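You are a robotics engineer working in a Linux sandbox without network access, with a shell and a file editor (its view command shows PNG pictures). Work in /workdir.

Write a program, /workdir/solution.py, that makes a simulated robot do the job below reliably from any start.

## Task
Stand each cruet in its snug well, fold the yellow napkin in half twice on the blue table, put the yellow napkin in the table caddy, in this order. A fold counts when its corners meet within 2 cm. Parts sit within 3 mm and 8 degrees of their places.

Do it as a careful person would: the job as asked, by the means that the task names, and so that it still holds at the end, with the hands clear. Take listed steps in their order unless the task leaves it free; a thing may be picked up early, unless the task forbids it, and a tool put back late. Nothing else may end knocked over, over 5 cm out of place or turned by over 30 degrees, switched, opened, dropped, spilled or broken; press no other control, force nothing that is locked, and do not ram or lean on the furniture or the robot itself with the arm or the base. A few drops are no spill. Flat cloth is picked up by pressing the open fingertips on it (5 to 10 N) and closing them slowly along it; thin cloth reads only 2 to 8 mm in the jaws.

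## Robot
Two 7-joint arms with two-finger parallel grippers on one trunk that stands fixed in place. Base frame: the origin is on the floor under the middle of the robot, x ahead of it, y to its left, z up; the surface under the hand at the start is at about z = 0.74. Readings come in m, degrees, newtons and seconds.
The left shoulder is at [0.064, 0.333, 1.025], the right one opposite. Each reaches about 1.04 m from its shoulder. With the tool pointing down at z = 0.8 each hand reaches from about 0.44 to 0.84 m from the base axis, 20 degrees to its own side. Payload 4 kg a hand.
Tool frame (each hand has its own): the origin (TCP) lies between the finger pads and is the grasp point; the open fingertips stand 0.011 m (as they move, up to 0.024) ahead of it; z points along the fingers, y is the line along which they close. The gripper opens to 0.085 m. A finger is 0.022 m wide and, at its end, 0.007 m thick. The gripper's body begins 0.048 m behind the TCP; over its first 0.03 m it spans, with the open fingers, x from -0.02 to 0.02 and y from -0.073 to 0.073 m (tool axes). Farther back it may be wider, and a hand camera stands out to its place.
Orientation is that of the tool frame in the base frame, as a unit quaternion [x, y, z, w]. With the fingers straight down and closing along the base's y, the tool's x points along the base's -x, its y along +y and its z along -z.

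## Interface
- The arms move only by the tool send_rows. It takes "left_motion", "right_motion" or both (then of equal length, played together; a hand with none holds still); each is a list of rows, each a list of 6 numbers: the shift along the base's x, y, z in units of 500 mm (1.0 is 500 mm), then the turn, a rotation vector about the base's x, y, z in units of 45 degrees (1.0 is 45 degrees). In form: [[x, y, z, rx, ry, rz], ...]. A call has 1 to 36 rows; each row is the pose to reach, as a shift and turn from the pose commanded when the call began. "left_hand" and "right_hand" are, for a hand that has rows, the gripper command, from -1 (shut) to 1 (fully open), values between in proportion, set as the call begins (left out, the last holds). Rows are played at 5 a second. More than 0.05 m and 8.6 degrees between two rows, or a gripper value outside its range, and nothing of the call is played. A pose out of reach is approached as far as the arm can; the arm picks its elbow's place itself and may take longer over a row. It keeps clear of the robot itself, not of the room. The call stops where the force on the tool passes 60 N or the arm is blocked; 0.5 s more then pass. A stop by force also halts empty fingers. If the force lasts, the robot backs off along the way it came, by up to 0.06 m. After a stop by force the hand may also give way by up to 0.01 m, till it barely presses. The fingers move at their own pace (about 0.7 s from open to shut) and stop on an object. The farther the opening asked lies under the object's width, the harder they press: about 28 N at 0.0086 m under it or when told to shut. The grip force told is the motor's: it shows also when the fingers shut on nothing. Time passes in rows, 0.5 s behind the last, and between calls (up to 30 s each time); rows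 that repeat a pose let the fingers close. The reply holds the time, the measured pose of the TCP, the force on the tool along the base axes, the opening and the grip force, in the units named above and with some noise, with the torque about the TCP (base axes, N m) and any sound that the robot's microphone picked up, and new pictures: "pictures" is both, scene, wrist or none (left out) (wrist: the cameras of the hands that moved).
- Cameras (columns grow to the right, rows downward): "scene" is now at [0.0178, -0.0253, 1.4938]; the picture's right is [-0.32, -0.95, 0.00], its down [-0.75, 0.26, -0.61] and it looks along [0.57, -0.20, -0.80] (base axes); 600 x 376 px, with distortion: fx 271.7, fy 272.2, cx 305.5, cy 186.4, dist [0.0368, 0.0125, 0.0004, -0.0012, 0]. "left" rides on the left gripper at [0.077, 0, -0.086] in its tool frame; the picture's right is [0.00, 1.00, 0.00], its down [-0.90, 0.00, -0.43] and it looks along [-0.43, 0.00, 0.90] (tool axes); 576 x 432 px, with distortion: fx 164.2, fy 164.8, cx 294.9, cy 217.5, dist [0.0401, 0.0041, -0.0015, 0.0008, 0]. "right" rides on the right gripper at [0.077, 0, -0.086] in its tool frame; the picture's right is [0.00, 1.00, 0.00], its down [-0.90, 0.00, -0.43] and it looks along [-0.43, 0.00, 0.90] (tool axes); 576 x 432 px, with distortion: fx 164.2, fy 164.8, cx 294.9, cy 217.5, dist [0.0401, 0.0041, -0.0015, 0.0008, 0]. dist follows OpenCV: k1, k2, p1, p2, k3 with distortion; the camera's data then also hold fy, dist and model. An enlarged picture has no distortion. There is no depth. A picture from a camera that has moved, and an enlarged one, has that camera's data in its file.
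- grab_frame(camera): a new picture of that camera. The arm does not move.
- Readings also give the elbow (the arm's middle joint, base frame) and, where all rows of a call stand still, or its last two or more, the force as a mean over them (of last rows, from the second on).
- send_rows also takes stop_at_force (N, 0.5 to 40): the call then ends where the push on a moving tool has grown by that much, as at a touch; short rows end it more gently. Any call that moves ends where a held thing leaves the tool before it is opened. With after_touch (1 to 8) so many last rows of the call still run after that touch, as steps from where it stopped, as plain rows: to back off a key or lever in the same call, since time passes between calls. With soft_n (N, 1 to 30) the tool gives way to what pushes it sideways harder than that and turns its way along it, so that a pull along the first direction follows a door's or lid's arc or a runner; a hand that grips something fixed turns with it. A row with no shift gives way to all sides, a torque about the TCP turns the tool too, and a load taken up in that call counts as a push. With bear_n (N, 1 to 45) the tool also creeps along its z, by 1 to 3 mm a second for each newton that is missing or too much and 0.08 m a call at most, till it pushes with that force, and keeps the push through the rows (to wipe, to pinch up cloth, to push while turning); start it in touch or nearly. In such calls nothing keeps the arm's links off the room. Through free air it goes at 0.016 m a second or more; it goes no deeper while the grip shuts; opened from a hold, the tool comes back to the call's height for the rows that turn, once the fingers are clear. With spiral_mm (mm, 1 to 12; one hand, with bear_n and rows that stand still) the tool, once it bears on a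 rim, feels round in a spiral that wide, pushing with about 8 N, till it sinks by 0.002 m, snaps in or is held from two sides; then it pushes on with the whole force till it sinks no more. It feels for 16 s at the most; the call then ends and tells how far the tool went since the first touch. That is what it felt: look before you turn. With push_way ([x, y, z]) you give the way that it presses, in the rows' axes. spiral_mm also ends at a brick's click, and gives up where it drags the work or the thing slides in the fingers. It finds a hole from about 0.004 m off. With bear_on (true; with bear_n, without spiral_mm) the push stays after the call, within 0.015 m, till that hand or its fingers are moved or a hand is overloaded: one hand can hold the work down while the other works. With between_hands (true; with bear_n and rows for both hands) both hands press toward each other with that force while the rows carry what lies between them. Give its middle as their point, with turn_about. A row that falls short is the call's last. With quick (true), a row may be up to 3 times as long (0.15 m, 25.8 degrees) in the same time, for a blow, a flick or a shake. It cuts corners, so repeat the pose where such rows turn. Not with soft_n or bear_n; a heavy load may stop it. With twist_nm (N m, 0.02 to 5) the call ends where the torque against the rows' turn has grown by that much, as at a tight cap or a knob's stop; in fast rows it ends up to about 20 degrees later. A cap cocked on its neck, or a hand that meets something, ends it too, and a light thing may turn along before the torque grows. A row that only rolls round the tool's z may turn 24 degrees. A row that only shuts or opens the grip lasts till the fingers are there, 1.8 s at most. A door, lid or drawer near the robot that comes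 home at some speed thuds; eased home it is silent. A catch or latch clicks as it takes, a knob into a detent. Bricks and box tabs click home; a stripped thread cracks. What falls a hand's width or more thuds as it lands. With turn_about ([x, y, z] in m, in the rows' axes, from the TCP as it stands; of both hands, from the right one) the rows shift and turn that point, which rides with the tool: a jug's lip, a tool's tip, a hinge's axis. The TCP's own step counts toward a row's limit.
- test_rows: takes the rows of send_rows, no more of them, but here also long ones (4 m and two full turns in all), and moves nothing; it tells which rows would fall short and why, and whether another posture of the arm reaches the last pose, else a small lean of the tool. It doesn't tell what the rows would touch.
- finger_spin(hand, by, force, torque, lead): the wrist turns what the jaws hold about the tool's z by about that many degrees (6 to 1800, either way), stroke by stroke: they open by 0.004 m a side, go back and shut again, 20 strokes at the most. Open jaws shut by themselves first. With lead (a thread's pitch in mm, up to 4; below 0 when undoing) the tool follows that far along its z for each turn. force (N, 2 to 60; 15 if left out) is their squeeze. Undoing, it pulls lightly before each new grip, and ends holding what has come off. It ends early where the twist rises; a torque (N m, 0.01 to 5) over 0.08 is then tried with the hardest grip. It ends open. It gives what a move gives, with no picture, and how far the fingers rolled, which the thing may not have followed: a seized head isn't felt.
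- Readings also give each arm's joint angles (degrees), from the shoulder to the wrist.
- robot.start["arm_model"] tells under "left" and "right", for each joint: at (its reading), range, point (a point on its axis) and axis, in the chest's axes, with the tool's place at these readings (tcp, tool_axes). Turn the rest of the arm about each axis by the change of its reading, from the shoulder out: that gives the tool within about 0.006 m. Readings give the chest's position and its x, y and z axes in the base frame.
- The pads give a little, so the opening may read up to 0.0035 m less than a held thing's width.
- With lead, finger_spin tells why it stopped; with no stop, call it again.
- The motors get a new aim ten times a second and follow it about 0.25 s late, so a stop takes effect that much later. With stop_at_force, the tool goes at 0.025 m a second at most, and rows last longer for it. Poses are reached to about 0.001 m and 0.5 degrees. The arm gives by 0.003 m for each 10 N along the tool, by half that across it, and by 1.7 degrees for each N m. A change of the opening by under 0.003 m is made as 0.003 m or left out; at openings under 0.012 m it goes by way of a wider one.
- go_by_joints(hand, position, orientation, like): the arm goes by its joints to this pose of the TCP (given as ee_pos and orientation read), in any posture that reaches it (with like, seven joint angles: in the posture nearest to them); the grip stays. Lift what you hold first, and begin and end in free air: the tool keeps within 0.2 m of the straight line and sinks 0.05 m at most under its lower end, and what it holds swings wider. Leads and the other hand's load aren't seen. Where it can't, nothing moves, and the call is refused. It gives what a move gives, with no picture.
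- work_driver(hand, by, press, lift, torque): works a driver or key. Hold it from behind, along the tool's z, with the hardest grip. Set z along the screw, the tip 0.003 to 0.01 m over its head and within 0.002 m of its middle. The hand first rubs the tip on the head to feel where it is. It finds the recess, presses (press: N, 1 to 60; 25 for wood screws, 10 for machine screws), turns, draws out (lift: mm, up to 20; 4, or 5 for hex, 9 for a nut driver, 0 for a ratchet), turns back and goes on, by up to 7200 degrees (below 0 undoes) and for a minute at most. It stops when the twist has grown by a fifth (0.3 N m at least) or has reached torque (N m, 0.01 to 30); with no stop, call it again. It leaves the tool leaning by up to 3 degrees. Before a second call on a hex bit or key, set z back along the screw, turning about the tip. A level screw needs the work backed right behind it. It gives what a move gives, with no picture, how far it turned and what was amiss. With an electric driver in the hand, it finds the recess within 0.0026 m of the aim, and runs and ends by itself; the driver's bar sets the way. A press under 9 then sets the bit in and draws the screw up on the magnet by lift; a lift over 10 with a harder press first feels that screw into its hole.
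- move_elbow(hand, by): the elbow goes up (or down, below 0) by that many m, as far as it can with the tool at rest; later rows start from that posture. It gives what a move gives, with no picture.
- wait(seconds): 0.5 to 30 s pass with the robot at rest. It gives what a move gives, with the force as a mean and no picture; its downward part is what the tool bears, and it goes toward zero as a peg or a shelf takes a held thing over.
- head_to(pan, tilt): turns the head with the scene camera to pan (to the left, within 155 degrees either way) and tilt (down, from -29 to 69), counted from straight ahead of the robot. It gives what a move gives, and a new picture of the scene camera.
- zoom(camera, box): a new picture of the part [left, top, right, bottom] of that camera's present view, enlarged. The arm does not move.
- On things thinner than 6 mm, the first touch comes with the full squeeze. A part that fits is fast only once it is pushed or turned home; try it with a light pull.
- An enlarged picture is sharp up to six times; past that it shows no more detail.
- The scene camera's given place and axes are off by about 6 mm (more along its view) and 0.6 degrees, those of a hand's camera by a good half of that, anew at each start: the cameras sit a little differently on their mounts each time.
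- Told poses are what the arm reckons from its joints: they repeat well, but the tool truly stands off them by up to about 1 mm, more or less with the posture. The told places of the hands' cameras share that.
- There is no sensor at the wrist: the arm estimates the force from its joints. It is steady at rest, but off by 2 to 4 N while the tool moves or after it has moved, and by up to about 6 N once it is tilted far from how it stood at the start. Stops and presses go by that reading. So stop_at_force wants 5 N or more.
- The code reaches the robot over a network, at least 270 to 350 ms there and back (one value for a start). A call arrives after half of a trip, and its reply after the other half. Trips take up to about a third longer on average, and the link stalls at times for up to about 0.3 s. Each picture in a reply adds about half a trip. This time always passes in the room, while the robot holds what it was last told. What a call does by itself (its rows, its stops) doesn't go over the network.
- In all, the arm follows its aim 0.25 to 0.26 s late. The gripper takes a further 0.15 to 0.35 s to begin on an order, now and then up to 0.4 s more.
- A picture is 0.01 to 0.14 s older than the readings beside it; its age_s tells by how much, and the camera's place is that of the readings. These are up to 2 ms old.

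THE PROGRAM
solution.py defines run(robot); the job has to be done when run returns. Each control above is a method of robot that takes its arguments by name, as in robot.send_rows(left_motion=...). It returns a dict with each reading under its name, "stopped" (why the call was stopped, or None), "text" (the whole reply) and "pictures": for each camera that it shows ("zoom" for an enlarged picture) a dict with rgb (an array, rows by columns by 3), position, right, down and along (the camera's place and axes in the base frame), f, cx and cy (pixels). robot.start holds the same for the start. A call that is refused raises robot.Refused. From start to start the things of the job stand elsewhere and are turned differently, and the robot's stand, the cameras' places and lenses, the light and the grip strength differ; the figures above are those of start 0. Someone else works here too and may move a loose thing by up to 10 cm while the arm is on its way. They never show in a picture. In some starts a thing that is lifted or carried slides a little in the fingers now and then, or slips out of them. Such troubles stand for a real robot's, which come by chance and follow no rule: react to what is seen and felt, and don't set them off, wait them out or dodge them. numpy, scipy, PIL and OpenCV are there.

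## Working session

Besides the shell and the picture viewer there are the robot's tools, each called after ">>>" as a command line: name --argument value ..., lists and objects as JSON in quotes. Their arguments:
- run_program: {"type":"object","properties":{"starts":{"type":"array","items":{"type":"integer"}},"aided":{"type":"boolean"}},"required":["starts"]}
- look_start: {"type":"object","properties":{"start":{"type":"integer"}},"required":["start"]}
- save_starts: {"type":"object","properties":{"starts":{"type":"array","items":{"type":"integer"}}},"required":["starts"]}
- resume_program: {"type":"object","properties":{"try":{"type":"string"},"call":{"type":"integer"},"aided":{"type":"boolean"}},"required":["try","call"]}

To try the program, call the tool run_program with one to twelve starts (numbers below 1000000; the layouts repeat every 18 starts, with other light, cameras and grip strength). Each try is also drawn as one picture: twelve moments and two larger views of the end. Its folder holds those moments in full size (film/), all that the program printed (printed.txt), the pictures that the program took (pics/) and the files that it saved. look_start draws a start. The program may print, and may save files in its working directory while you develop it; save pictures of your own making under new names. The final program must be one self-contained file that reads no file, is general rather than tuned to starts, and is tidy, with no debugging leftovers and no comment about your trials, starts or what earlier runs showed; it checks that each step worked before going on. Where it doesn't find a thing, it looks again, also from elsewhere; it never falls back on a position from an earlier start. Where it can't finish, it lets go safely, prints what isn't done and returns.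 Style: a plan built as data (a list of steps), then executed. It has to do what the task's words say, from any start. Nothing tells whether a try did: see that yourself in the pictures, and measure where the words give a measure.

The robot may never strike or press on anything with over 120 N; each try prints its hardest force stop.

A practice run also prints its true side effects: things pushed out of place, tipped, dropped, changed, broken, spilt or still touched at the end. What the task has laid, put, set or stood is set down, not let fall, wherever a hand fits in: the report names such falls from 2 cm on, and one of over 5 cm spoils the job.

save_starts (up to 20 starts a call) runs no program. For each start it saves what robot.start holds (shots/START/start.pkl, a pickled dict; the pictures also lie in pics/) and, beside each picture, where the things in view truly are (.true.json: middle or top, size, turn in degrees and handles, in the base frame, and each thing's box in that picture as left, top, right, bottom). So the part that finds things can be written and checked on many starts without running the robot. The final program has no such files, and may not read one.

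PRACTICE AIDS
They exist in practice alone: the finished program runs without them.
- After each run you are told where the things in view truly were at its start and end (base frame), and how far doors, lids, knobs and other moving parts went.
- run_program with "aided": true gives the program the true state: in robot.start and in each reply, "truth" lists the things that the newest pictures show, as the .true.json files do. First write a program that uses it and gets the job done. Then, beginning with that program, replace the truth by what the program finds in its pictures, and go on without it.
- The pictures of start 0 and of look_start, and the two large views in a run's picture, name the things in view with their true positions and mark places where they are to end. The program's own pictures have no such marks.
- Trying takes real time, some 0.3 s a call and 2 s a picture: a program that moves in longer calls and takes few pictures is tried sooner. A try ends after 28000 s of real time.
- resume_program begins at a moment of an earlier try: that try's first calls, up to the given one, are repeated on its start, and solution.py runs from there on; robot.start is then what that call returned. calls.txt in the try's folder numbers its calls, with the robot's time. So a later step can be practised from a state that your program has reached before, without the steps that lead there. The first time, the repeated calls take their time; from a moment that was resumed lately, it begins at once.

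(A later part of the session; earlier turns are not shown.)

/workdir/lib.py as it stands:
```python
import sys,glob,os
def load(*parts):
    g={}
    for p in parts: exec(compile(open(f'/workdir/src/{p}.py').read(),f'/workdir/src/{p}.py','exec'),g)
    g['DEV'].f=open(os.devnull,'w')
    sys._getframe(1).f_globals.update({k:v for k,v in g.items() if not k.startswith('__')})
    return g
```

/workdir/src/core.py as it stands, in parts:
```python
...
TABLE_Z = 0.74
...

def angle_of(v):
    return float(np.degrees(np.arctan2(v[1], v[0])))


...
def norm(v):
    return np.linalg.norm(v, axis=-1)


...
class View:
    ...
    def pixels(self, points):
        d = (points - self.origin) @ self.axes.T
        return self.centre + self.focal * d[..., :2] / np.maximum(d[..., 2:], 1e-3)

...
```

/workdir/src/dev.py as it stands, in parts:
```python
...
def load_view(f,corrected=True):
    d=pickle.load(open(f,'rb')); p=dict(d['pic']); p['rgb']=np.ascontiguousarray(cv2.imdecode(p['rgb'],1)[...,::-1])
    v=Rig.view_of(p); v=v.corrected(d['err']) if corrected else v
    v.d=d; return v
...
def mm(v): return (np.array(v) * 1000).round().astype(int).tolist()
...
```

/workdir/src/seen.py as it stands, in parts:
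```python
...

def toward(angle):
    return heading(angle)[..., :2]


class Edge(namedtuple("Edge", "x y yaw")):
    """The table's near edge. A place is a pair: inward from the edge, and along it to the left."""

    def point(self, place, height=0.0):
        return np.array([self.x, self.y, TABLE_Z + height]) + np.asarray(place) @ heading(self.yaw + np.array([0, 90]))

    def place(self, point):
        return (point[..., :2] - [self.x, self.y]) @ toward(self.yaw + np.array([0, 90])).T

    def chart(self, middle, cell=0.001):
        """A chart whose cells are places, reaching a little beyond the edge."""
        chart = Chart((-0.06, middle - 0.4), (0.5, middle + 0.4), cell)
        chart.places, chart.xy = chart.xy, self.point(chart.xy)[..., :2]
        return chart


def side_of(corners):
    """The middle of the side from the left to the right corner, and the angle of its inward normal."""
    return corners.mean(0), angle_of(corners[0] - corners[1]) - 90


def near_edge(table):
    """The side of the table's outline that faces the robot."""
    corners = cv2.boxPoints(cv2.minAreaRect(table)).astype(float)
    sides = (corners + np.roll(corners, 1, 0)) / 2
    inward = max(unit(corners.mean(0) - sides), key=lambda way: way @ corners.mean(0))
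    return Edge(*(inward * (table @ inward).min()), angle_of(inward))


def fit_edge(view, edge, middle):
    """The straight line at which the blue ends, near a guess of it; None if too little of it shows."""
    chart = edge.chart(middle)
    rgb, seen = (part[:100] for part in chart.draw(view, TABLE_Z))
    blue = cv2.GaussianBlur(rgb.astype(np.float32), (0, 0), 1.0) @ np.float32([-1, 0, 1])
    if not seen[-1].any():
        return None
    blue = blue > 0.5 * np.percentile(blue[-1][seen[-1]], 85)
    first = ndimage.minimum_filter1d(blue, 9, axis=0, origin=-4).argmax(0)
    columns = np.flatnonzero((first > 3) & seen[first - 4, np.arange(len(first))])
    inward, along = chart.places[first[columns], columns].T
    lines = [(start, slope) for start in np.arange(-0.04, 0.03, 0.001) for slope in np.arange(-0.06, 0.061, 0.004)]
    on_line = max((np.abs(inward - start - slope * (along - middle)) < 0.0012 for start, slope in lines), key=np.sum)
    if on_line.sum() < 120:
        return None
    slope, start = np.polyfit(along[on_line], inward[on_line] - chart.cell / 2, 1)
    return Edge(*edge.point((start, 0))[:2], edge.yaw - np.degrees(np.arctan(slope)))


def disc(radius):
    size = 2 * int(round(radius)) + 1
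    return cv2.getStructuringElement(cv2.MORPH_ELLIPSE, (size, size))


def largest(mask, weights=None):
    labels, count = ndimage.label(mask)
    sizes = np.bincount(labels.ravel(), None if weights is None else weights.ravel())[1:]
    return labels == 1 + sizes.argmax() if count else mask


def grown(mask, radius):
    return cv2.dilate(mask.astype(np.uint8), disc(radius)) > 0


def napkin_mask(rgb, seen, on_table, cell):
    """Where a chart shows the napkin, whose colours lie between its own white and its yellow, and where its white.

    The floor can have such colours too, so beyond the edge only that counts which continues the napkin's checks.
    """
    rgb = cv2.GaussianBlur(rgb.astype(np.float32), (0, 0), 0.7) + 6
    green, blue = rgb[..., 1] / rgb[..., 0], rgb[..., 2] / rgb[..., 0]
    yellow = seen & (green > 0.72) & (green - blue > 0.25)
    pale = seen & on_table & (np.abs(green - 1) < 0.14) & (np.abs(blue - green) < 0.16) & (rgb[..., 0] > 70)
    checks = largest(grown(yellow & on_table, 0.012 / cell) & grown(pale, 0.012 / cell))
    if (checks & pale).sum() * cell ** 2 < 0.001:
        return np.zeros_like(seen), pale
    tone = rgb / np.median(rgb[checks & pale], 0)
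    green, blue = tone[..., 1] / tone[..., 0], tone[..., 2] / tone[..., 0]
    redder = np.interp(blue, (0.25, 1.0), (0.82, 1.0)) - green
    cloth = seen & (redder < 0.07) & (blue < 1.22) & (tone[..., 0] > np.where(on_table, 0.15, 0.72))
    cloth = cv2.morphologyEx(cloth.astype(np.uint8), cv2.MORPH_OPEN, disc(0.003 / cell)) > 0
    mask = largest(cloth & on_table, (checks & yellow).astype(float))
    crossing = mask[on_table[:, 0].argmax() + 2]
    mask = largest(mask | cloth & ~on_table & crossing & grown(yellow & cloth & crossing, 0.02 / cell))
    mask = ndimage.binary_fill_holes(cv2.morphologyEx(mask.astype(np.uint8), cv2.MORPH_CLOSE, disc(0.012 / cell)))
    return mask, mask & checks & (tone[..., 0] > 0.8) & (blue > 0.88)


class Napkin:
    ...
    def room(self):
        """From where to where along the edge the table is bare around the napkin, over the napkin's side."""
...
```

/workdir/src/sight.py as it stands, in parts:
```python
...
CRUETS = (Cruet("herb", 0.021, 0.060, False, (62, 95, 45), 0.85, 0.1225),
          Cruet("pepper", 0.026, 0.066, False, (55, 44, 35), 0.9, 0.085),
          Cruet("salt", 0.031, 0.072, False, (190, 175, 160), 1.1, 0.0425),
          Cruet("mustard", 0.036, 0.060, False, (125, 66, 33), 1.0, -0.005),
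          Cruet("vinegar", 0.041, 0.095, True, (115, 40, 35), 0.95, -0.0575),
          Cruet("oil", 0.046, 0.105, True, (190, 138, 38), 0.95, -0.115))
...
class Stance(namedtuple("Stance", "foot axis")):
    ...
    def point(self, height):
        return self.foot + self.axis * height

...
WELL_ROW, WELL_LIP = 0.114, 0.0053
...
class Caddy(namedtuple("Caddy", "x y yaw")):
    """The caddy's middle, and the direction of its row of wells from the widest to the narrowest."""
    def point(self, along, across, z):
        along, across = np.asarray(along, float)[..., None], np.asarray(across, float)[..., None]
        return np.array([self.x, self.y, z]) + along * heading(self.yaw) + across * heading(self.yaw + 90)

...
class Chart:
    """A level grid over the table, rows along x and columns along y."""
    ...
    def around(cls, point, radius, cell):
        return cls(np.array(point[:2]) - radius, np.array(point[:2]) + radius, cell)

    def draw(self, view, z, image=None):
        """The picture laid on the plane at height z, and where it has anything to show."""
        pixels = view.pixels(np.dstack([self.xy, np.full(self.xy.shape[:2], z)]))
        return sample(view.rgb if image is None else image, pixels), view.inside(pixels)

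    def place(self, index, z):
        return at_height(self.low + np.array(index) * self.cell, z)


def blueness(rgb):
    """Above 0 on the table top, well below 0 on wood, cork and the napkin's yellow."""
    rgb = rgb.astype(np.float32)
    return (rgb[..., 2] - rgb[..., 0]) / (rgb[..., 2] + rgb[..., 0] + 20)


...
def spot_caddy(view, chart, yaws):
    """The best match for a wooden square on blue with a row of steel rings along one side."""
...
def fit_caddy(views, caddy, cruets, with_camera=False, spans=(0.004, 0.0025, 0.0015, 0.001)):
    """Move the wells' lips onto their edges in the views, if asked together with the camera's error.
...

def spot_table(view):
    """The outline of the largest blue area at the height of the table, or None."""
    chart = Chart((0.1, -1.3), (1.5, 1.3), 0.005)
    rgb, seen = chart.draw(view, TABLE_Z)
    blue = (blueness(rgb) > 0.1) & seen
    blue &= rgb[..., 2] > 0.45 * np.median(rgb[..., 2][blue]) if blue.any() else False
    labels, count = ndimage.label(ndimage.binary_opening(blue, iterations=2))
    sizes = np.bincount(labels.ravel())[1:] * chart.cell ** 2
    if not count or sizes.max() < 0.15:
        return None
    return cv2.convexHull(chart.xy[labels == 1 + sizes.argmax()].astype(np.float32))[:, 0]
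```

```bash
cd /workdir; cat > t_tab.py <<'E'
from lib import *
g=load('core','dev','sight','seen','cruets')
ims=[]
for d in sys.argv[1:]:
    for f in sorted(glob.glob(f'runs/{d}/v*room.pkl'))[:1]+sorted(glob.glob(f'runs/{d}/v*table.pkl'))[:1]:
        v=load_view(f); t=spot_table(v); im=v.rgb.copy()
        if t is not None:
            px=v.pixels(np.c_[t,np.full(len(t),0.74)]); cv2.polylines(im,[px.astype(np.int32)],True,(255,0,0),2)
            print(d,mm(t.min(0)),mm(t.max(0)))
        ims.append(cv2.resize(im,(640,400)))
cv2.imwrite('my/a.png',np.vstack([np.hstack(ims[i:i+2]) for i in range(0,len(ims),2)])[...,::-1])
E
python t_tab.py 038_start382 038_start390 038_start384
```

```text
038_start382 [425, -800] [1135, 245]
038_start382 [420, -780] [1115, 245]
038_start390 [445, -835] [1170, 210]
038_start390 [445, -840] [1170, 205]
038_start384 [425, -770] [1155, 265]
038_start384 [435, -770] [1160, 265]
```

View /workdir/my/a.png

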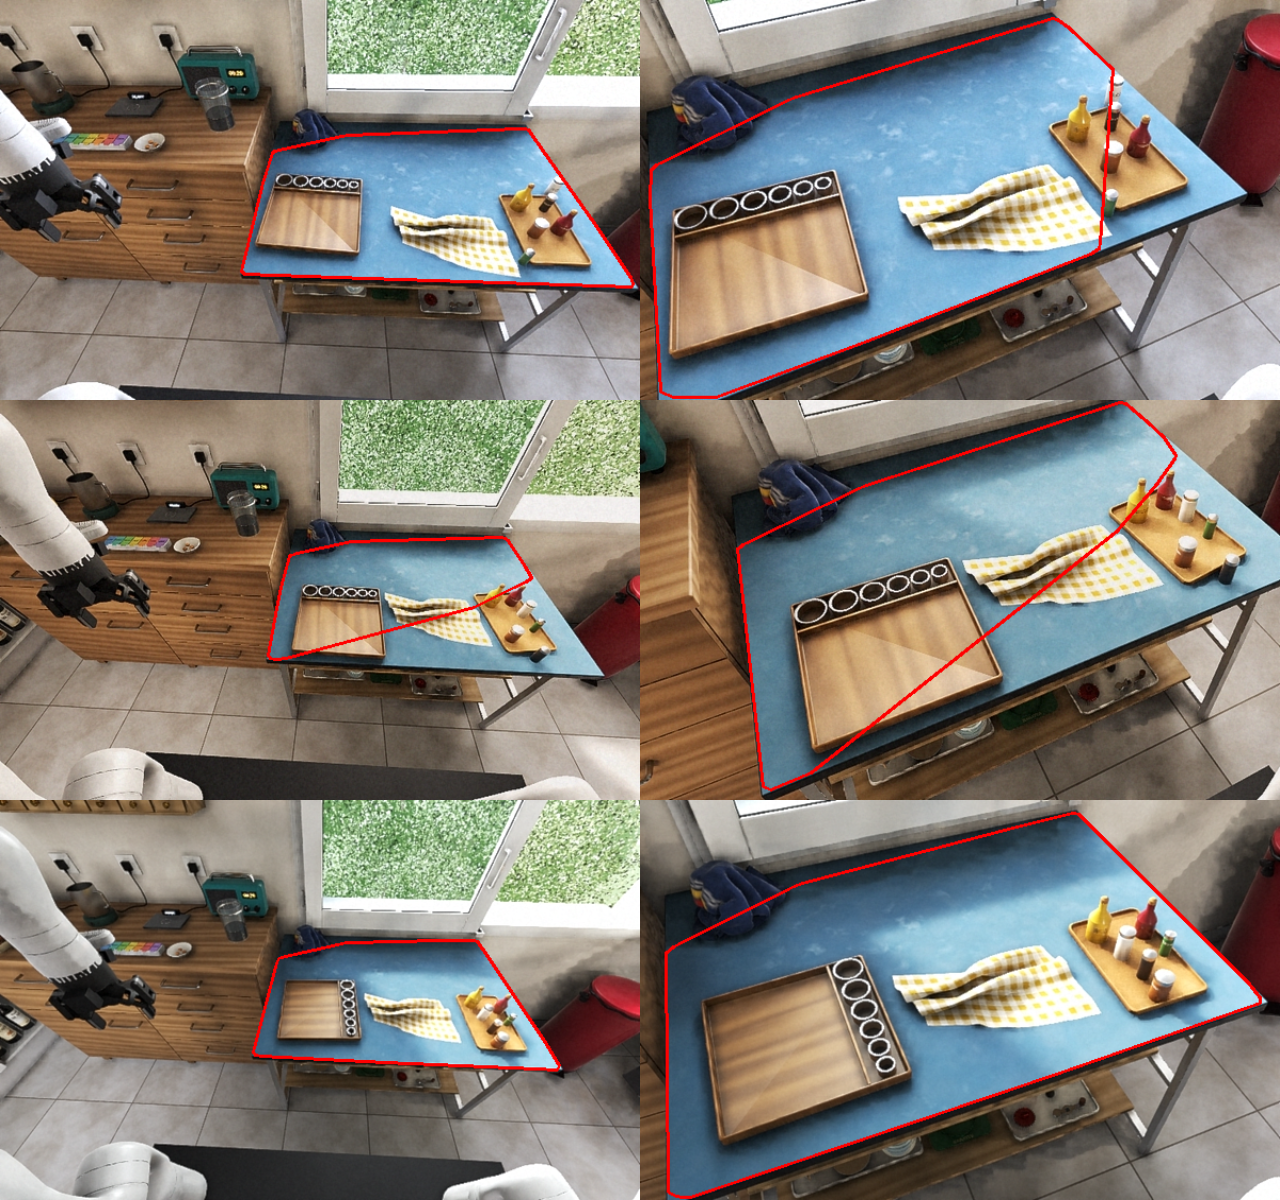

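```bash
cd /workdir; python - <<'E'
s=open('src/sight.py').read()
old=s[s.index('def spot_table(view):'):]
new='''def spot_table(view):
    """The outline of the largest blue area at the height of the table, which things on it may divide; or None."""
    chart = Chart((0.1, -1.3), (1.5, 1.3), 0.005)
    rgb, seen = chart.draw(view, TABLE_Z)
    blue = (blueness(rgb) > 0.1) & seen
    blue &= rgb[..., 2] > 0.45 * np.median(rgb[..., 2][blue]) if blue.any() else False
    blue = ndimage.binary_opening(blue, iterations=2)
    blue &= largest(grown(blue, 0.045 / chart.cell), blue.astype(float))
    if blue.sum() * chart.cell ** 2 < 0.15:
        return None
    return cv2.convexHull(chart.xy[blue].astype(np.float32))[:, 0]
'''
s=s.replace(old,new)
t=open('src/seen.py').read()
blk=t[t.index('def disc(radius):'):t.index('def napkin_mask(')]
t=t.replace(blk,'')
s=s.replace('def blueness(rgb):',blk+'def blueness(rgb):')
open('src/sight.py','w').write(s); open('src/seen.py','w').write(t)
E
cat > t_tab2.py <<'E'
from lib import *
g=load('core','dev','sight','seen','cruets')
rows=[]
for d in sorted(glob.glob('runs/*')):
    for f in sorted(glob.glob(f'{d}/v*room.pkl'))[:1]+sorted(glob.glob(f'{d}/v*table.pkl'))[:1]:
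        v=load_view(f); t=spot_table(v)
        if t is None: print(f,'None'); continue
        e=near_edge(t); p=e.place(t)
        rows.append((f,[e.x+e.y*np.tan(np.radians(e.yaw)),e.yaw/1000,np.ptp(p[:,0]),np.ptp(p[:,1]),cv2.contourArea(t),t[:,1].min(),t[:,1].max()]))
a=np.array([r[1] for r in rows]); print(len(a)); print(np.percentile(a,[0,2,10,50,90,98,100],0))
med=np.median(a,0)
for f,r in rows:
    if abs(r[1])>0.002 or abs(r[3]-med[3])>0.07 or abs(r[4]-med[4])>0.1 : print(f,mm(r))
E
python t_tab2.py | head -50
```

```text
282
[[ 0.3589 -0.0036  0.6257  0.9646  0.5554 -0.94    0.15  ]
 [ 0.379  -0.0014  0.6628  1.0193  0.6119 -0.9     0.15  ]
 [ 0.3867 -0.001   0.6954  1.0339  0.6411 -0.89    0.16  ]
 [ 0.4313  0.      0.735   1.045   0.711  -0.795   0.255 ]
 [ 0.4455  0.0007  0.845   1.0612  0.815  -0.76    0.27  ]
 [ 0.4516  0.0014  0.8552  1.0748  0.8323 -0.755   0.2869]
 [ 0.455   0.0017  1.0628  1.1952  1.0494 -0.74    0.29  ]]
runs/026_start36/v004_room.pkl [446, -1, 842, 1054, 815, -790, 260]
runs/026_start36/v006_table.pkl [450, -1, 847, 1056, 820, -800, 255]
runs/026_start54/v004_room.pkl [440, 0, 845, 1070, 835, -805, 265]
runs/027_start36/v004_room.pkl [445, -1, 842, 1055, 816, -790, 260]
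runs/027_start36/v006_table.pkl [449, -1, 847, 1056, 814, -795, 255]
runs/027_start54/v004_room.pkl [440, 0, 845, 1070, 837, -805, 265]
runs/028_start3/v006_table.pkl [400, 0, 845, 1050, 817, -890, 160]
runs/029_start12/v004_room.pkl [440, 0, 849, 1053, 825, -830, 220]
runs/029_start12/v006_table.pkl [444, 0, 855, 1055, 838, -835, 220]
runs/029_start13/v004_room.pkl [429, 0, 840, 1056, 820, -800, 255]
runs/030_start13/v004_room.pkl [429, -1, 838, 1060, 816, -800, 260]
runs/030_start2/v006_table.pkl [387, -1, 833, 1050, 812, -900, 150]
runs/030_start3/v006_table.pkl [400, 0, 845, 1050, 817, -890, 160]
runs/031_start235/v004_room.pkl [445, 0, 835, 1050, 814, -780, 270]
runs/031_start235/v006_table.pkl [445, 0, 840, 1050, 821, -780, 270]
runs/031_start252/v006_table.pkl [410, 2, 692, 965, 555, -770, 200]
runs/031_start253/v004_room.pkl [449, -1, 874, 1075, 868, -810, 265]
runs/031_start253/v006_table.pkl [447, -1, 871, 1010, 813, -810, 205]
runs/031_start271/v004_room.pkl [431, -1, 843, 1048, 814, -780, 265]
runs/032_start223/v004_room.pkl [455, 0, 845, 1040, 815, -780, 260]
runs/032_start227/v004_room.pkl [399, -1, 845, 1063, 831, -900, 160]
runs/032_start227/v006_table.pkl [399, 0, 846, 1061, 822, -905, 155]
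runs/032_start252/v006_table.pkl [410, 2, 692, 965, 555, -770, 200]
runs/033_start3/v006_table.pkl [400, 0, 845, 1050, 820, -890, 160]
runs/034_start13/v004_room.pkl [429, 0, 841, 1056, 815, -800, 255]
runs/034_start219/v006_table.pkl [381, -1, 824, 1057, 812, -885, 170]
runs/034_start3/v006_table.pkl [400, 0, 845, 1050, 820, -890, 160]
runs/035_start13/v004_room.pkl [429, 0, 845, 1060, 823, -800, 260]
runs/035_start3/v006_table.pkl [400, 0, 845, 1050, 820, -890, 160]
runs/036_start327/v004_room.pkl [385, 0, 705, 1045, 598, -885, 160]
runs/036_start328/v004_room.pkl [445, 0, 854, 1058, 821, -775, 280]
runs/036_start328/v006_table.pkl [453, 0, 861, 1059, 827, -775, 280]
runs/036_start339/v004_room.pkl [424, 0, 705, 1034, 610, -770, 265]
runs/036_start357/v004_room.pkl [448, -1, 1063, 1195, 1049, -940, 270]
runs/037_start327/v004_room.pkl [385, 0, 705, 1045, 598, -885, 160]
runs/037_start328/v004_room.pkl [445, 0, 854, 1058, 820, -775, 280]
runs/037_start328/v006_table.pkl [453, 0, 861, 1063, 836, -780, 280]
runs/037_start339/v004_room.pkl [424, 0, 705, 1034, 610, -770, 265]
runs/038_start378/v004_room.pkl [445, 0, 850, 1050, 823, -790, 260]
runs/038_start378/v006_table.pkl [453, -4, 831, 1071, 814, -790, 260]
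runs/038_start392/v004_room.pkl [432, -1, 837, 1053, 811, -840, 210]
runs/038_start395/v004_room.pkl [389, 0, 840, 1057, 825, -900, 155]
```

```bash
cd /workdir; python t_tab.py 031_start252 036_start357 038_start378 036_start327
```

```text
031_start252 [425, -780] [1240, 265]
031_start252 [430, -770] [1125, 200]
036_start357 [445, -940] [1495, 270]
036_start357 [405, -800] [1175, 265]
038_start378 [445, -790] [1295, 260]
038_start378 [445, -790] [1295, 260]
036_start327 [385, -885] [1090, 160]
036_start327 [385, -885] [1095, 160]
```

View /workdir/my/a.png

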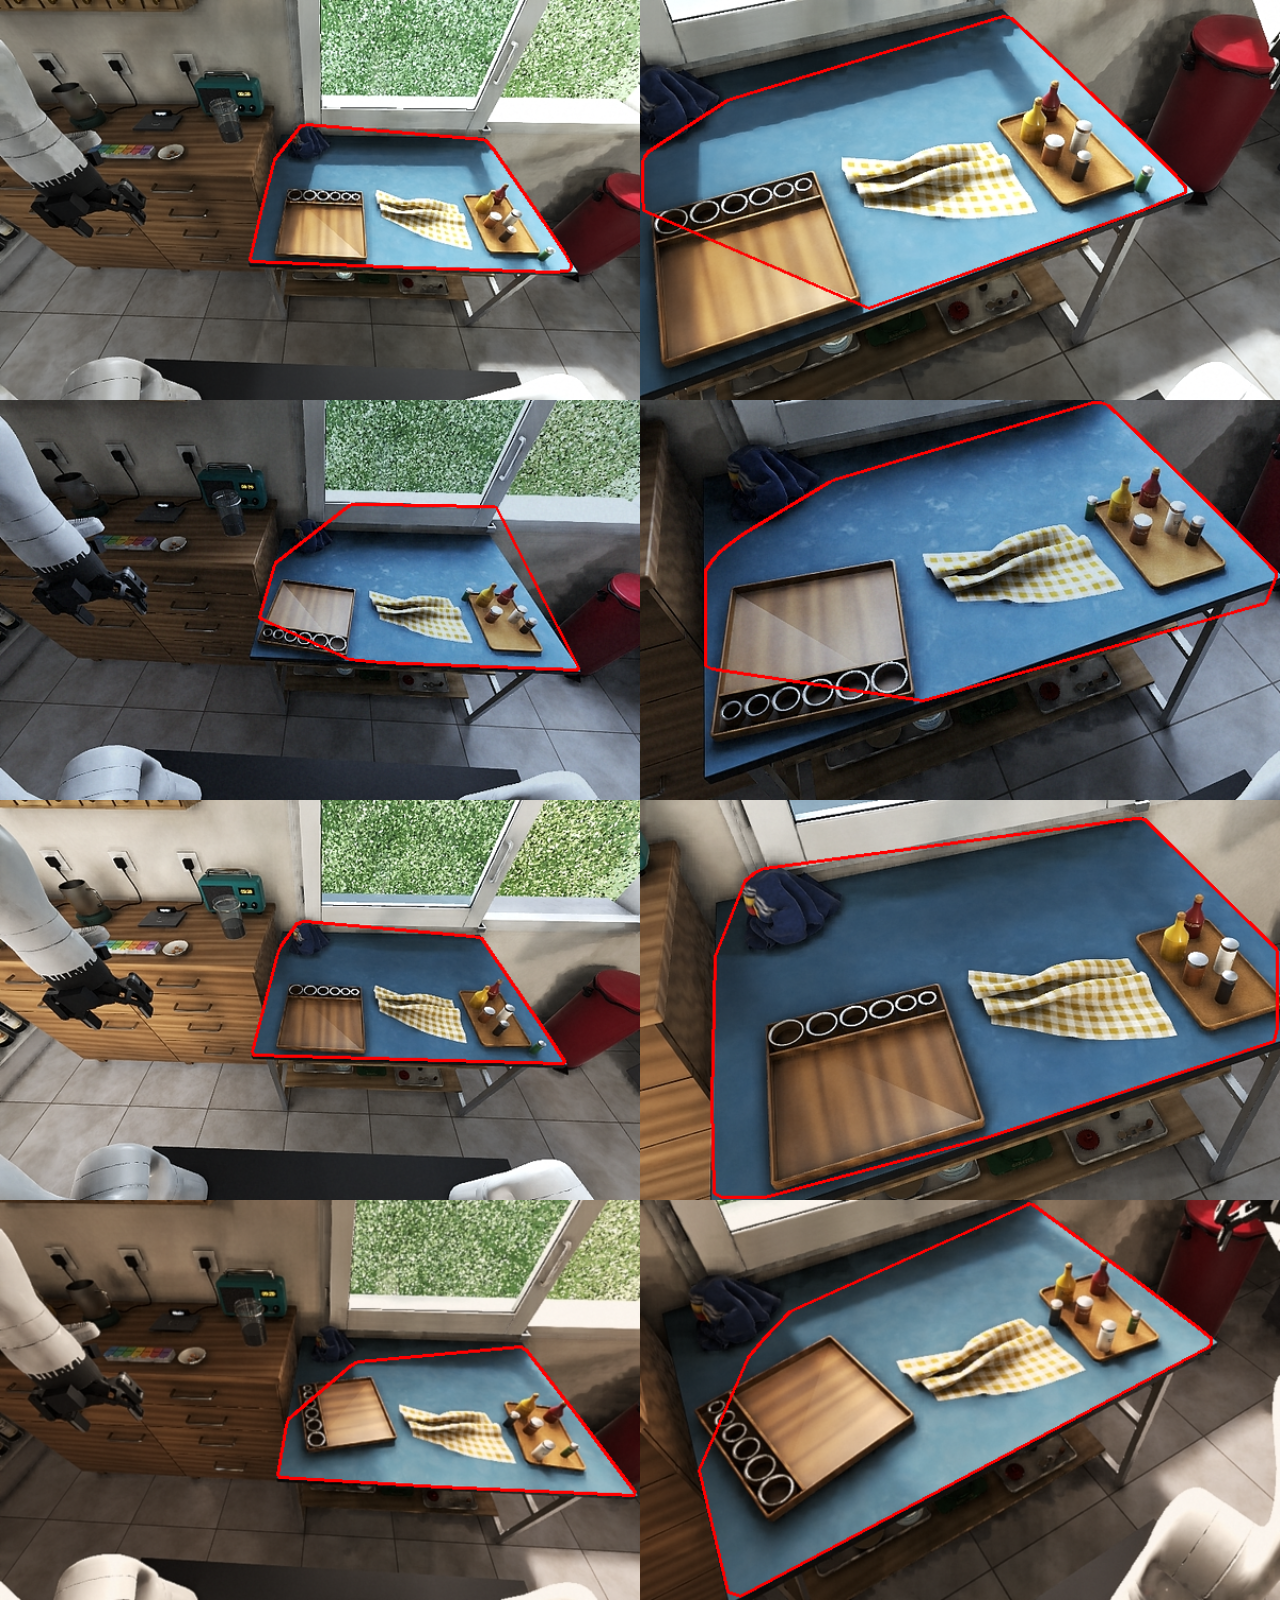

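```bash
cd /workdir; python - <<'E'
s=open('src/sight.py').read()
old=s[s.index('def spot_table(view):'):]
new='''def spot_table(view):
    """The corners of the blue rectangle at the height of the table, the two near ones first; or None."""
    chart = Chart((0.1, -1.3), (1.5, 1.3), 0.005)
    rgb, seen = chart.draw(view, TABLE_Z)
    blue = np.where(seen, ndimage.median_filter(blueness(rgb), 3), 0)
    blue = ndimage.binary_opening(blue > max(0.05, 0.5 * np.percentile(blue, 96)), iterations=2)
    points = chart.xy[blue & largest(grown(blue, 0.045 / chart.cell), blue.astype(float))]
    if len(points) * chart.cell ** 2 < 0.15:
        return None
    steps, edges = np.arange(0, 1.5, 0.002), []
    for yaw in np.arange(-40, 40, 0.5):
        before, at, behind = np.searchsorted(np.sort(points @ toward(yaw)), steps + np.c_[[-0.015, 0, 0.015]])
        rise = behind - 3 * at + 2 * before
        edges.append((rise.max(), yaw, steps[rise.argmax()]))
    _, yaw, near = max(edges)
    axes = toward(yaw + np.array([0, 90]))
    (_, right), (far, left) = np.percentile(points[points @ axes[0] > near] @ axes.T, (0.1, 99.9), 0)
    return np.float32([(near, left), (near, right), (far, right), (far, left)] @ axes)
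'''
s=s.replace(old,new)
t=open('src/seen.py').read()
blk=t[t.index('def toward(angle):'):t.index('class Edge(')]
t=t.replace(blk,'')
c=open('src/core.py').read()
c=c.replace('def angle_of(v):',blk+'def angle_of(v):')
old=t[t.index('def near_edge(table):'):t.index('def fit_edge(')]
t=t.replace(old,'''def near_edge(table):
    angle = side_of(table[:2])[1]
    return Edge(*toward(angle) * (table[0] @ toward(angle)), angle)


''')
open('src/sight.py','w').write(s); open('src/seen.py','w').write(t); open('src/core.py','w').write(c)
E
cat > t_tab2.py <<'E'
from lib import *
g=load('core','dev','sight','seen','cruets')
rows=[];seen=set()
for d in sorted(glob.glob('runs/*'))[::-1]:
    n=d.split('start')[1]
    if n in seen or not glob.glob(f'{d}/v*room.pkl'): continue
    seen.add(n)
    for f in sorted(glob.glob(f'{d}/v*room.pkl'))[:1]+sorted(glob.glob(f'{d}/v*table.pkl'))[:1]:
        v=load_view(f); t=spot_table(v)
        if t is None: print(f,'None'); continue
        e=near_edge(t); p=e.place(t)
        ch=Chart((0.1, -1.3), (1.5, 1.3), 0.005); rgb,sn=ch.draw(v,TABLE_Z)
        rows.append((f,[e.x-(0.388 if int(n)%18 in(2,3,5,11,17) else 0.438),e.yaw/1000,np.ptp(p[:,0]),np.ptp(p[:,1]),np.percentile(blueness(rgb)*sn,96),t[:,1].min(),t[:,1].max()]))
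a=np.array([r[1] for r in rows]); print(len(a)); print(np.percentile(a,[0,2,10,50,90,98,100],0))
med=np.median(a,0)
for f,r in rows:
    if abs(r[0])>0.02 or abs(r[1])>0.002 or abs(r[3]-med[3])>0.05 or abs(r[2]-med[2])>0.12 : print(f,mm(r))
E
time python t_tab2.py | head -50
```

```text
146
[[-0.022  -0.001   0.7861  0.9583  0.1873 -0.9066  0.1491]
 [-0.0184 -0.001   0.7878  1.0129  0.198  -0.9012  0.1547]
 [-0.015  -0.0005  0.7987  1.0301  0.225  -0.89    0.1641]
 [-0.002   0.      0.8177  1.0446  0.2819 -0.7939  0.2587]
 [ 0.007   0.0005  0.8392  1.0563  0.3305 -0.771   0.2739]
 [ 0.0119  0.001   0.8507  1.0703  0.3611 -0.7581  0.2842]
 [ 0.014   0.001   0.8574  1.0792  0.3691 -0.75    0.29  ]]
runs/038_start382/v006_table.pkl [-22, 0, 789, 1030, 276, -785, 245]
runs/037_start332/v004_room.pkl [-22, 0, 799, 1045, 351, -790, 255]
runs/032_start252/v006_table.pkl [-16, 0, 799, 958, 263, -767, 199]
runs/029_start6/v004_room.pkl [-22, 0, 809, 1040, 256, -775, 265]
runs/027_start54/v006_table.pkl [-6, 0, 824, 972, 292, -796, 183]
real	0m16.043s
user	0m15.299s
sys	0m1.308s
```

```bash
cd /workdir; cat > t_wel.py <<'E'
from lib import *
import time
g=load('core','dev','sight','seen','cruets')
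seen=set(); part=int(sys.argv[1]); k=0
for d in sorted(glob.glob('runs/*'))[::-1]:
    n=d.split('start')[1]; fs=sorted(glob.glob(f'{d}/v*_wells.pkl'))[:4]
    if n in seen or len(fs)<4 or not glob.glob(f'{d}/v*room.pkl'): continue
    seen.add(n); k+=1
    if k%2!=part: continue
    views=[load_view(f,False) for f in fs]
    tr=[[t for t in v.d['truth'] if t['name']=='table caddy'] for v in views]
    tr=[Caddy(*t[0]['centre'][:2],t[0]['yaw']) if t else None for t in tr]
    hv=load_view(sorted(glob.glob(f'{d}/v*table.pkl'))[1]); T=tr[-1] or tr[0]
    head,hs=spot_caddy(hv,Chart.around(T,0.35,0.003),np.round(T.yaw/3)*3+np.arange(-6,7,3))
    out=[];t0=time.time()
    for v in views:
        c,s=spot_caddy(v,Chart.around(head,0.2,0.002),head.yaw+np.arange(-6,7,1.5))
        out.append((mm([norm(c.point(0,WELL_ROW,0)-T.point(0,WELL_ROW,0))])[0],round(float(s),2)))
    t1=time.time()
    cad,err,share=fit_caddy(views,c,CRUETS,True,(0.005,0.005,0.003,0.002,0.001))
    moved=max(norm(np.array(t[:2])-T[:2]) for t in tr if t)
    print(d[5:],'head',mm([norm(head.point(0,WELL_ROW,0)-T.point(0,WELL_ROW,0))]),round(float(hs),2),out,'fit',round(1000*norm(cad.point(0,WELL_ROW,0)-T.point(0,WELL_ROW,0)),1),round(share,2),'moved',mm([moved]),round(t1-t0,1),round(time.time()-t1,1),flush=True)
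E
export OMP_NUM_THREADS=1; (python t_wel.py 0 > my/w0.txt 2>&1 & python t_wel.py 1 > my/w1.txt 2>&1; wait); cat my/w0.txt my/w1.txt | cut -c1-150 | head -80
```

```text
038_start392 head [5] 2.19 [(3, 1.85), (1, 1.64), (1, 1.69), (2, 1.61)] fit 0.9 0.92 moved [0] 0.7 0.3
038_start389 head [12] 2.07 [(3, 1.56), (1, 1.61), (2, 1.92), (1, 1.72)] fit 1.3 0.99 moved [0] 0.7 0.2
038_start387 head [13] 1.61 [(7, 0.86), (8, 1.13), (2, 1.28), (5, 1.02)] fit 4.8 0.86 moved [0] 0.7 0.4
038_start384 head [4] 2.06 [(4, 1.97), (4, 1.79), (4, 1.67), (6, 1.45)] fit 0.5 0.97 moved [0] 0.6 0.3
038_start382 head [29] 1.49 [(3, 1.61), (2, 1.43), (1, 1.5), (2, 1.62)] fit 1.2 0.92 moved [0] 0.6 0.3
038_start378 head [8] 2.08 [(1, 1.75), (1, 1.76), (1, 1.7), (1, 1.72)] fit 0.8 0.94 moved [0] 0.7 0.3
037_start332 head [20] 1.81 [(3, 1.66), (2, 1.48), (2, 1.25), (2, 1.53)] fit 1.0 0.9 moved [0] 0.6 0.4
037_start327 head [3] 1.98 [(6, 1.78), (4, 1.65), (3, 1.48), (2, 1.56)] fit 2.3 0.91 moved [0] 0.6 0.3
036_start368 head [2] 1.82 [(1, 1.39), (1, 1.31), (3, 1.6), (1, 1.59)] fit 1.7 0.92 moved [0] 0.7 0.3
036_start363 head [5] 1.81 [(5, 1.55), (5, 1.52), (1, 1.53), (3, 1.61)] fit 2.2 0.88 moved [0] 0.7 0.3
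036_start350 head [18] 1.83 [(5, 1.6), (9, 1.09), (6, 1.28), (8, 1.27)] fit 1.7 0.9 moved [0] 0.7 0.4
036_start345 head [8] 1.78 [(5, 1.25), (8, 1.08), (6, 1.1), (8, 0.91)] fit 3.2 0.88 moved [0] 0.7 0.4
035_start7 head [4] 1.72 [(4, 1.58), (2, 1.38), (1, 1.71), (4, 1.59)] fit 2.2 0.86 moved [0] 0.7 0.4
035_start31 head [7] 2.04 [(2, 1.79), (6, 1.78), (2, 1.81), (2, 1.66)] fit 2.6 0.99 moved [0] 0.7 0.3
035_start29 head [9] 2.03 [(3, 1.86), (3, 1.87), (3, 2.02), (1, 1.88)] fit 2.8 0.97 moved [0] 0.7 0.3
035_start219 head [9] 1.99 [(3, 0.94), (5, 1.06), (4, 1.38), (5, 0.9)] fit 3.5 0.96 moved [0] 0.6 0.3
035_start15 head [6] 1.87 [(5, 1.75), (7, 1.8), (3, 1.42), (7, 1.45)] fit 3.1 0.92 moved [0] 0.7 0.3
035_start1 head [25] 2.0 [(7, 1.69), (11, 1.04), (4, 1.73), (5, 1.41)] fit 0.4 0.88 moved [0] 0.7 0.3
033_start2 head [12] 1.87 [(1, 1.58), (2, 1.44), (1, 1.44), (2, 1.27)] fit 0.7 0.92 moved [0] 0.6 0.3
032_start252 head [19] 1.96 [(3, 1.3), (4, 1.2), (4, 0.73), (2, 0.9)] fit 1.2 0.94 moved [0] 0.7 0.3
032_start231 head [6] 2.05 [(9, 1.58), (8, 1.61), (4, 1.5), (6, 0.95)] fit 2.3 0.78 moved [0] 0.7 0.6
032_start227 head [17] 1.96 [(1, 1.74), (4, 1.84), (3, 1.95), (3, 1.75)] fit 0.7 0.94 moved [0] 0.7 0.4
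032_start223 head [15] 1.89 [(6, 1.19), (13, 0.61), (5, 1.55), (7, 0.98)] fit 1.1 0.89 moved [0] 0.7 0.4
032_start218 head [6] 2.09 [(2, 1.72), (2, 1.64), (4, 1.58), (2, 1.54)] fit 2.0 0.95 moved [0] 0.8 0.3
031_start283 head [17] 1.63 [(1, 1.72), (3, 1.47), (6, 1.78), (6, 1.25)] fit 2.5 0.97 moved [0] 0.7 0.3
031_start270 head [14] 1.89 [(6, 1.61), (10, 0.94), (8, 1.11), (9, 0.83)] fit 1.9 0.89 moved [0] 1.4 0.9
031_start253 head [16] 1.41 [(3, 1.73), (2, 1.34), (2, 1.63), (0, 1.52)] fit 1.4 0.93 moved [0] 0.9 0.5
031_start235 head [10] 2.11 [(8, 1.82), (9, 0.89), (3, 1.15), (7, 1.07)] fit 1.8 0.94 moved [0] 1.1 0.6
031_start229 head [11] 1.38 [(4, 1.96), (6, 1.58), (9, 1.68), (8, 1.23)] fit 2.6 0.98 moved [0] 1.0 0.6
030_start9 head [8] 1.78 [(7, 1.08), (40, 0.52), (4, 0.86), (6, 0.6)] fit 1.9 0.95 moved [0] 1.0 0.6
030_start14 head [14] 1.87 [(4, 1.88), (3, 1.59), (1, 1.63), (3, 1.63)] fit 1.6 0.92 moved [0] 1.0 0.5
029_start6 head [16] 2.22 [(7, 0.94), (7, 0.91), (4, 1.43), (42, 0.51)] fit 46.6 0.19 moved [0] 1.0 0.7
028_start11 head [16] 1.9 [(7, 1.87), (8, 1.77), (2, 1.99), (7, 1.58)] fit 1.7 0.99 moved [0] 0.7 0.5
027_start72 head [11] 2.07 [(2, 1.71), (4, 1.52), (1, 1.76), (1, 1.69)] fit 0.6 0.9 moved [0] 1.1 0.6
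027_start36 head [14] 1.87 [(3, 1.4), (3, 1.8), (3, 1.78), (1, 1.64)] fit 2.6 0.94 moved [0] 1.1 0.6
014_start28 head [12] 2.09 [(3, 1.68), (3, 1.66), (3, 1.36), (3, 1.67)] fit 1.5 0.89 moved [0] 1.1 0.7
038_start395 head [5] 1.87 [(6, 1.39), (6, 1.31), (3, 1.54), (6, 1.1)] fit 3.1 0.92 moved [0] 0.7 0.3
038_start390 head [9] 1.93 [(4, 1.84), (5, 1.63), (4, 1.65), (5, 1.64)] fit 2.7 0.92 moved [0] 0.7 0.3
038_start388 head [14] 2.1 [(9, 0.93), (9, 0.76), (7, 0.87), (44, 0.56)] fit 48.0 0.52 moved [0] 0.7 0.5
038_start386 head [14] 1.82 [(1, 1.52), (1, 1.37), (1, 1.59), (2, 1.61)] fit 0.8 0.94 moved [0] 0.6 0.2
038_start383 head [8] 1.99 [(4, 1.66), (4, 1.52), (4, 1.53), (2, 1.52)] fit 3.6 0.94 moved [0] 0.6 0.3
038_start380 head [2] 1.99 [(2, 1.36), (3, 1.51), (3, 1.43), (2, 1.3)] fit 2.0 0.93 moved [0] 0.6 0.3
037_start339 head [13] 1.96 [(2, 1.69), (2, 1.67), (6, 1.22), (3, 1.41)] fit 3.3 0.87 moved [0] 0.6 0.5
037_start328 head [29] 1.59 [(5, 1.61), (10, 1.18), (6, 1.39), (9, 1.37)] fit 1.9 0.93 moved [0] 0.6 0.4
036_start375 head [10] 1.96 [(4, 1.9), (4, 1.81), (4, 1.72), (2, 1.84)] fit 0.7 0.98 moved [0] 0.7 0.3
036_start364 head [14] 1.85 [(3, 1.6), (4, 1.4), (7, 1.49), (4, 1.52)] fit 1.1 0.92 moved [0] 0.6 0.4
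036_start357 head [10] 1.48 [(3, 1.53), (4, 1.56), (4, 1.37), (5, 1.37)] fit 1.9 0.89 moved [0] 0.7 0.4
036_start346 head [4] 1.72 [(0, 1.15), (2, 1.15), (4, 1.4), (0, 1.13)] fit 2.2 0.92 moved [0] 0.6 0.3
035_start8 head [12] 1.82 [(3, 1.79), (3, 1.51), (3, 1.64), (1, 1.58)] fit 1.1 0.91 moved [0] 0.7 0.4
035_start4 head [6] 1.91 [(6, 0.74), (7, 0.9), (6, 1.3), (6, 0.91)] fit 1.2 0.93 moved [0] 0.6 0.3
035_start3 head [10] 2.05 [(6, 1.58), (4, 1.57), (4, 1.64), (4, 1.67)] fit 4.8 0.94 moved [0] 0.8 0.4
035_start224 head [15] 1.78 [(1, 1.73), (3, 1.52), (3, 1.49), (1, 1.73)] fit 2.5 0.93 moved [0] 1.0 0.5
035_start16 head [18] 1.66 [(2, 1.63), (3, 1.43), (1, 1.67), (3, 1.58)] fit 1.4 0.92 moved [0] 0.7 0.4
035_start13 head [7] 1.84 [(6, 1.91), (6, 1.5), (13, 1.11), (10, 0.8)] fit 3.2 0.64 moved [0] 0.7 0.5
033_start5 head [7] 1.76 [(2, 1.7), (8, 1.37), (5, 1.5), (6, 1.39)] fit 1.5 0.91 moved [0] 0.7 0.3
033_start0 head [16] 1.39 [(3, 1.58), (4, 1.28), (4, 1.4), (4, 1.18)] fit 1.3 0.92 moved [0] 0.6 0.4
032_start233 head [6] 1.85 [(4, 1.53), (1, 1.7), (1, 1.67), (1, 1.66)] fit 2.3 0.94 moved [0] 0.7 0.3
032_start230 head [7] 2.14 [(3, 1.82), (5, 1.5), (8, 1.16), (5, 1.6)] fit 3.4 0.94 moved [0] 1.2 0.4
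032_start226 head [9] 1.93 [(2, 1.66), (8, 1.72), (4, 1.49), (6, 1.75)] fit 1.9 0.93 moved [0] 1.0 0.3
032_start222 head [5] 1.51 [(5, 1.8), (4, 1.75), (2, 2.1), (2, 1.52)] fit 2.6 0.99 moved [0] 0.8 0.3
032_start217 head [1] 1.97 [(3, 1.8), (1, 1.42), (3, 1.58), (1, 1.61)] fit 3.5 0.89 moved [0] 0.7 0.3
031_start271 head [7] 2.08 [(5, 1.02), (4, 1.32), (4, 1.7), (4, 1.26)] fit 1.7 0.93 moved [0] 0.7 0.4
031_start265 head [13] 1.62 [(2, 1.89), (4, 1.84), (4, 1.96), (4, 1.84)] fit 3.3 0.99 moved [0] 0.9 0.3
031_start247 head [8] 1.48 [(8, 1.79), (7, 1.86), (4, 1.76), (6, 1.65)] fit 2.9 0.98 moved [0] 1.0 0.4
031_start234 head [18] 1.99 [(3, 1.66), (5, 1.65), (4, 1.36), (5, 1.66)] fit 2.4 0.91 moved [0] 1.0 0.6
031_start216 head [7] 1.91 [(2, 1.46), (3, 1.49), (5, 1.53), (4, 1.41)] fit 1.5 0.93 moved [0] 1.0 0.4
030_start17 head [16] 1.65 [(4, 1.38), (6, 1.62), (7, 1.56), (4, 1.68)] fit 2.2 0.92 moved [0] 1.0 0.5
030_start10 head [6] 1.83 [(2, 1.83), (4, 1.67), (5, 1.3), (3, 1.62)] fit 0.5 0.96 moved [0] 1.1 0.5
029_start12 head [12] 1.95 [(4, 1.81), (6, 1.48), (4, 1.56), (4, 1.46)] fit 0.8 0.93 moved [0] 1.1 0.6
027_start90 head [8] 1.88 [(5, 1.79), (4, 1.74), (2, 1.47), (4, 1.65)] fit 1.7 0.94 moved [0] 1.0 0.5
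027_start54 head [6] 1.99 [(7, 1.63), (7, 1.57), (7, 1.6), (5, 1.69)] fit 0.2 0.93 moved [0] 1.0 0.5
027_start18 head [6] 1.95 [(4, 1.58), (2, 1.28), (3, 1.34), (4, 1.09)] fit 1.2 0.91 moved [0] 1.0 0.6
014_start25 head [5] 1.73 [(5, 1.7), (4, 1.32), (2, 1.65), (4, 1.71)] fit 2.0 0.91 moved [0] 1.0 0.6
```

```bash
cd /workdir; cat > t_wel.py <<'E'
from lib import *
import time
g=load('core','dev','sight','seen','cruets')
seen=set(); part=int(sys.argv[1]); k=0
for d in sorted(glob.glob('runs/*'))[::-1]:
    n=d.split('start')[1]; fs=sorted(glob.glob(f'{d}/v*_wells.pkl'))[:4]
    if n in seen or len(fs)<4 or not glob.glob(f'{d}/v*room.pkl'): continue
    seen.add(n); k+=1
    if k%2!=part: continue
    views=[load_view(f,False) for f in fs]
    tr=[[t for t in v.d['truth'] if t['name']=='table caddy'] for v in views]
    tr=[Caddy(*t[0]['centre'][:2],t[0]['yaw']) if t else None for t in tr]
    hv=load_view(sorted(glob.glob(f'{d}/v*table.pkl'))[1]); T=tr[-1] or tr[0]
    head,hs=spot_caddy(hv,Chart.around(T,0.35,0.003),np.round(T.yaw/3)*3+np.arange(-6,7,3))
    out=[];t0=time.time();fits=[]
    for v in views:
        c,s=spot_caddy(v,Chart.around(head,0.2,0.002),head.yaw+np.arange(-6,7,1.5))
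        fits.append(fit_caddy(views,c,CRUETS,True,(0.006,0.005,0.005,0.003,0.002,0.001)))
    cad,err,share=max(fits,key=lambda f:f[2])
    print(d[5:],[round(f[2],2) for f in fits],'fit',round(1000*norm(cad.point(0,WELL_ROW,0)-T.point(0,WELL_ROW,0)),1),round(share,2),(err*1000).round().astype(int),flush=True)
E
export OMP_NUM_THREADS=1; (python t_wel.py 0 > my/w0.txt 2>&1 & python t_wel.py 1 > my/w1.txt 2>&1; wait); cat my/w0.txt my/w1.txt | awk '{print $8, $0}' | sort -n | cut -c1-150 | head -14; echo; cat my/w0.txt my/w1.txt | awk '{print $7, $0}' | sort -nr | cut -c1-150 | head -10
```

```text
0.86 035_start7 [0.86, 0.83, 0.84, 0.85] fit 2.3 0.86 [ 0  2  1 -5  0 -7]
0.86 037_start339 [0.86, 0.86, 0.86, 0.86] fit 3.3 0.86 [-3  4 -2 -3  0 -6]
0.86 038_start387 [0.85, 0.86, 0.84, 0.85] fit 4.8 0.86 [ 0 -3  8 -1 12  6]
0.87 032_start231 [0.82, 0.87, 0.22, 0.85] fit 2.3 0.87 [ 1 -4 -5  1  3 -5]
0.9 014_start28 [0.89, 0.89, 0.89, 0.9] fit 1.5 0.9 [ -3   3  -1   1   2 -13]
0.9 031_start270 [0.24, 0.9, 0.9, 0.9] fit 1.9 0.9 [ 0  5 10 -7 -6 -4]
0.9 032_start217 [0.89, 0.89, 0.89, 0.9] fit 3.5 0.9 [ 0  2  1 -4  6 -5]
0.9 035_start1 [0.24, 0.9, 0.89, 0.9] fit 0.4 0.9 [ 2 -3 -2 -4  5 -3]
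0.9 036_start350 [0.9, 0.9, 0.9, 0.89] fit 1.8 0.9 [ 1  4  5 -3  8 -7]
0.9 036_start357 [0.88, 0.9, 0.88, 0.89] fit 1.9 0.9 [-1 -1 -3 -1 -2 -5]
0.9 036_start363 [0.89, 0.88, 0.89, 0.9] fit 2.2 0.9 [ 1  0  0  1 -2 -7]
0.9 038_start388 [0.25, 0.9, 0.9, 0.25] fit 2.6 0.9 [ 2  2 14 -2  5 -3]
0.91 014_start25 [0.91, 0.89, 0.88, 0.89] fit 2.0 0.91 [ 2  0  0 -3  5 -7]
0.91 027_start72 [0.91, 0.91, 0.91, 0.91] fit 0.6 0.91 [  0   1   3 -11   7 -21]

4.8 038_start387 [0.85, 0.86, 0.84, 0.85] fit 4.8 0.86 [ 0 -3  8 -1 12  6]
4.8 035_start3 [0.94, 0.92, 0.92, 0.92] fit 4.8 0.94 [ 0  1 -2  2 -2  4]
3.6 038_start383 [0.94, 0.94, 0.94, 0.95] fit 3.6 0.95 [  1  -1  -3   6   9 -11]
3.5 035_start219 [0.95, 0.96, 0.95, 0.96] fit 3.5 0.96 [-1  2 -8  1 -6 -5]
3.5 032_start217 [0.89, 0.89, 0.89, 0.9] fit 3.5 0.9 [ 0  2  1 -4  6 -5]
3.4 032_start230 [0.94, 0.94, 0.94, 0.94] fit 3.4 0.94 [ 4 -2  5 -2  2 -9]
3.3 037_start339 [0.86, 0.86, 0.86, 0.86] fit 3.3 0.86 [-3  4 -2 -3  0 -6]
3.3 031_start265 [0.99, 0.99, 0.99, 0.99] fit 3.3 0.99 [ 0  0 -2  3  2 -3]
3.2 036_start345 [0.9, 0.91, 0.9, 0.91] fit 3.2 0.91 [ 0 -1 -7  1 -2  1]
3.1 038_start395 [0.92, 0.92, 0.92, 0.91] fit 3.1 0.92 [-3  1  6 -1 -6 -3]
```

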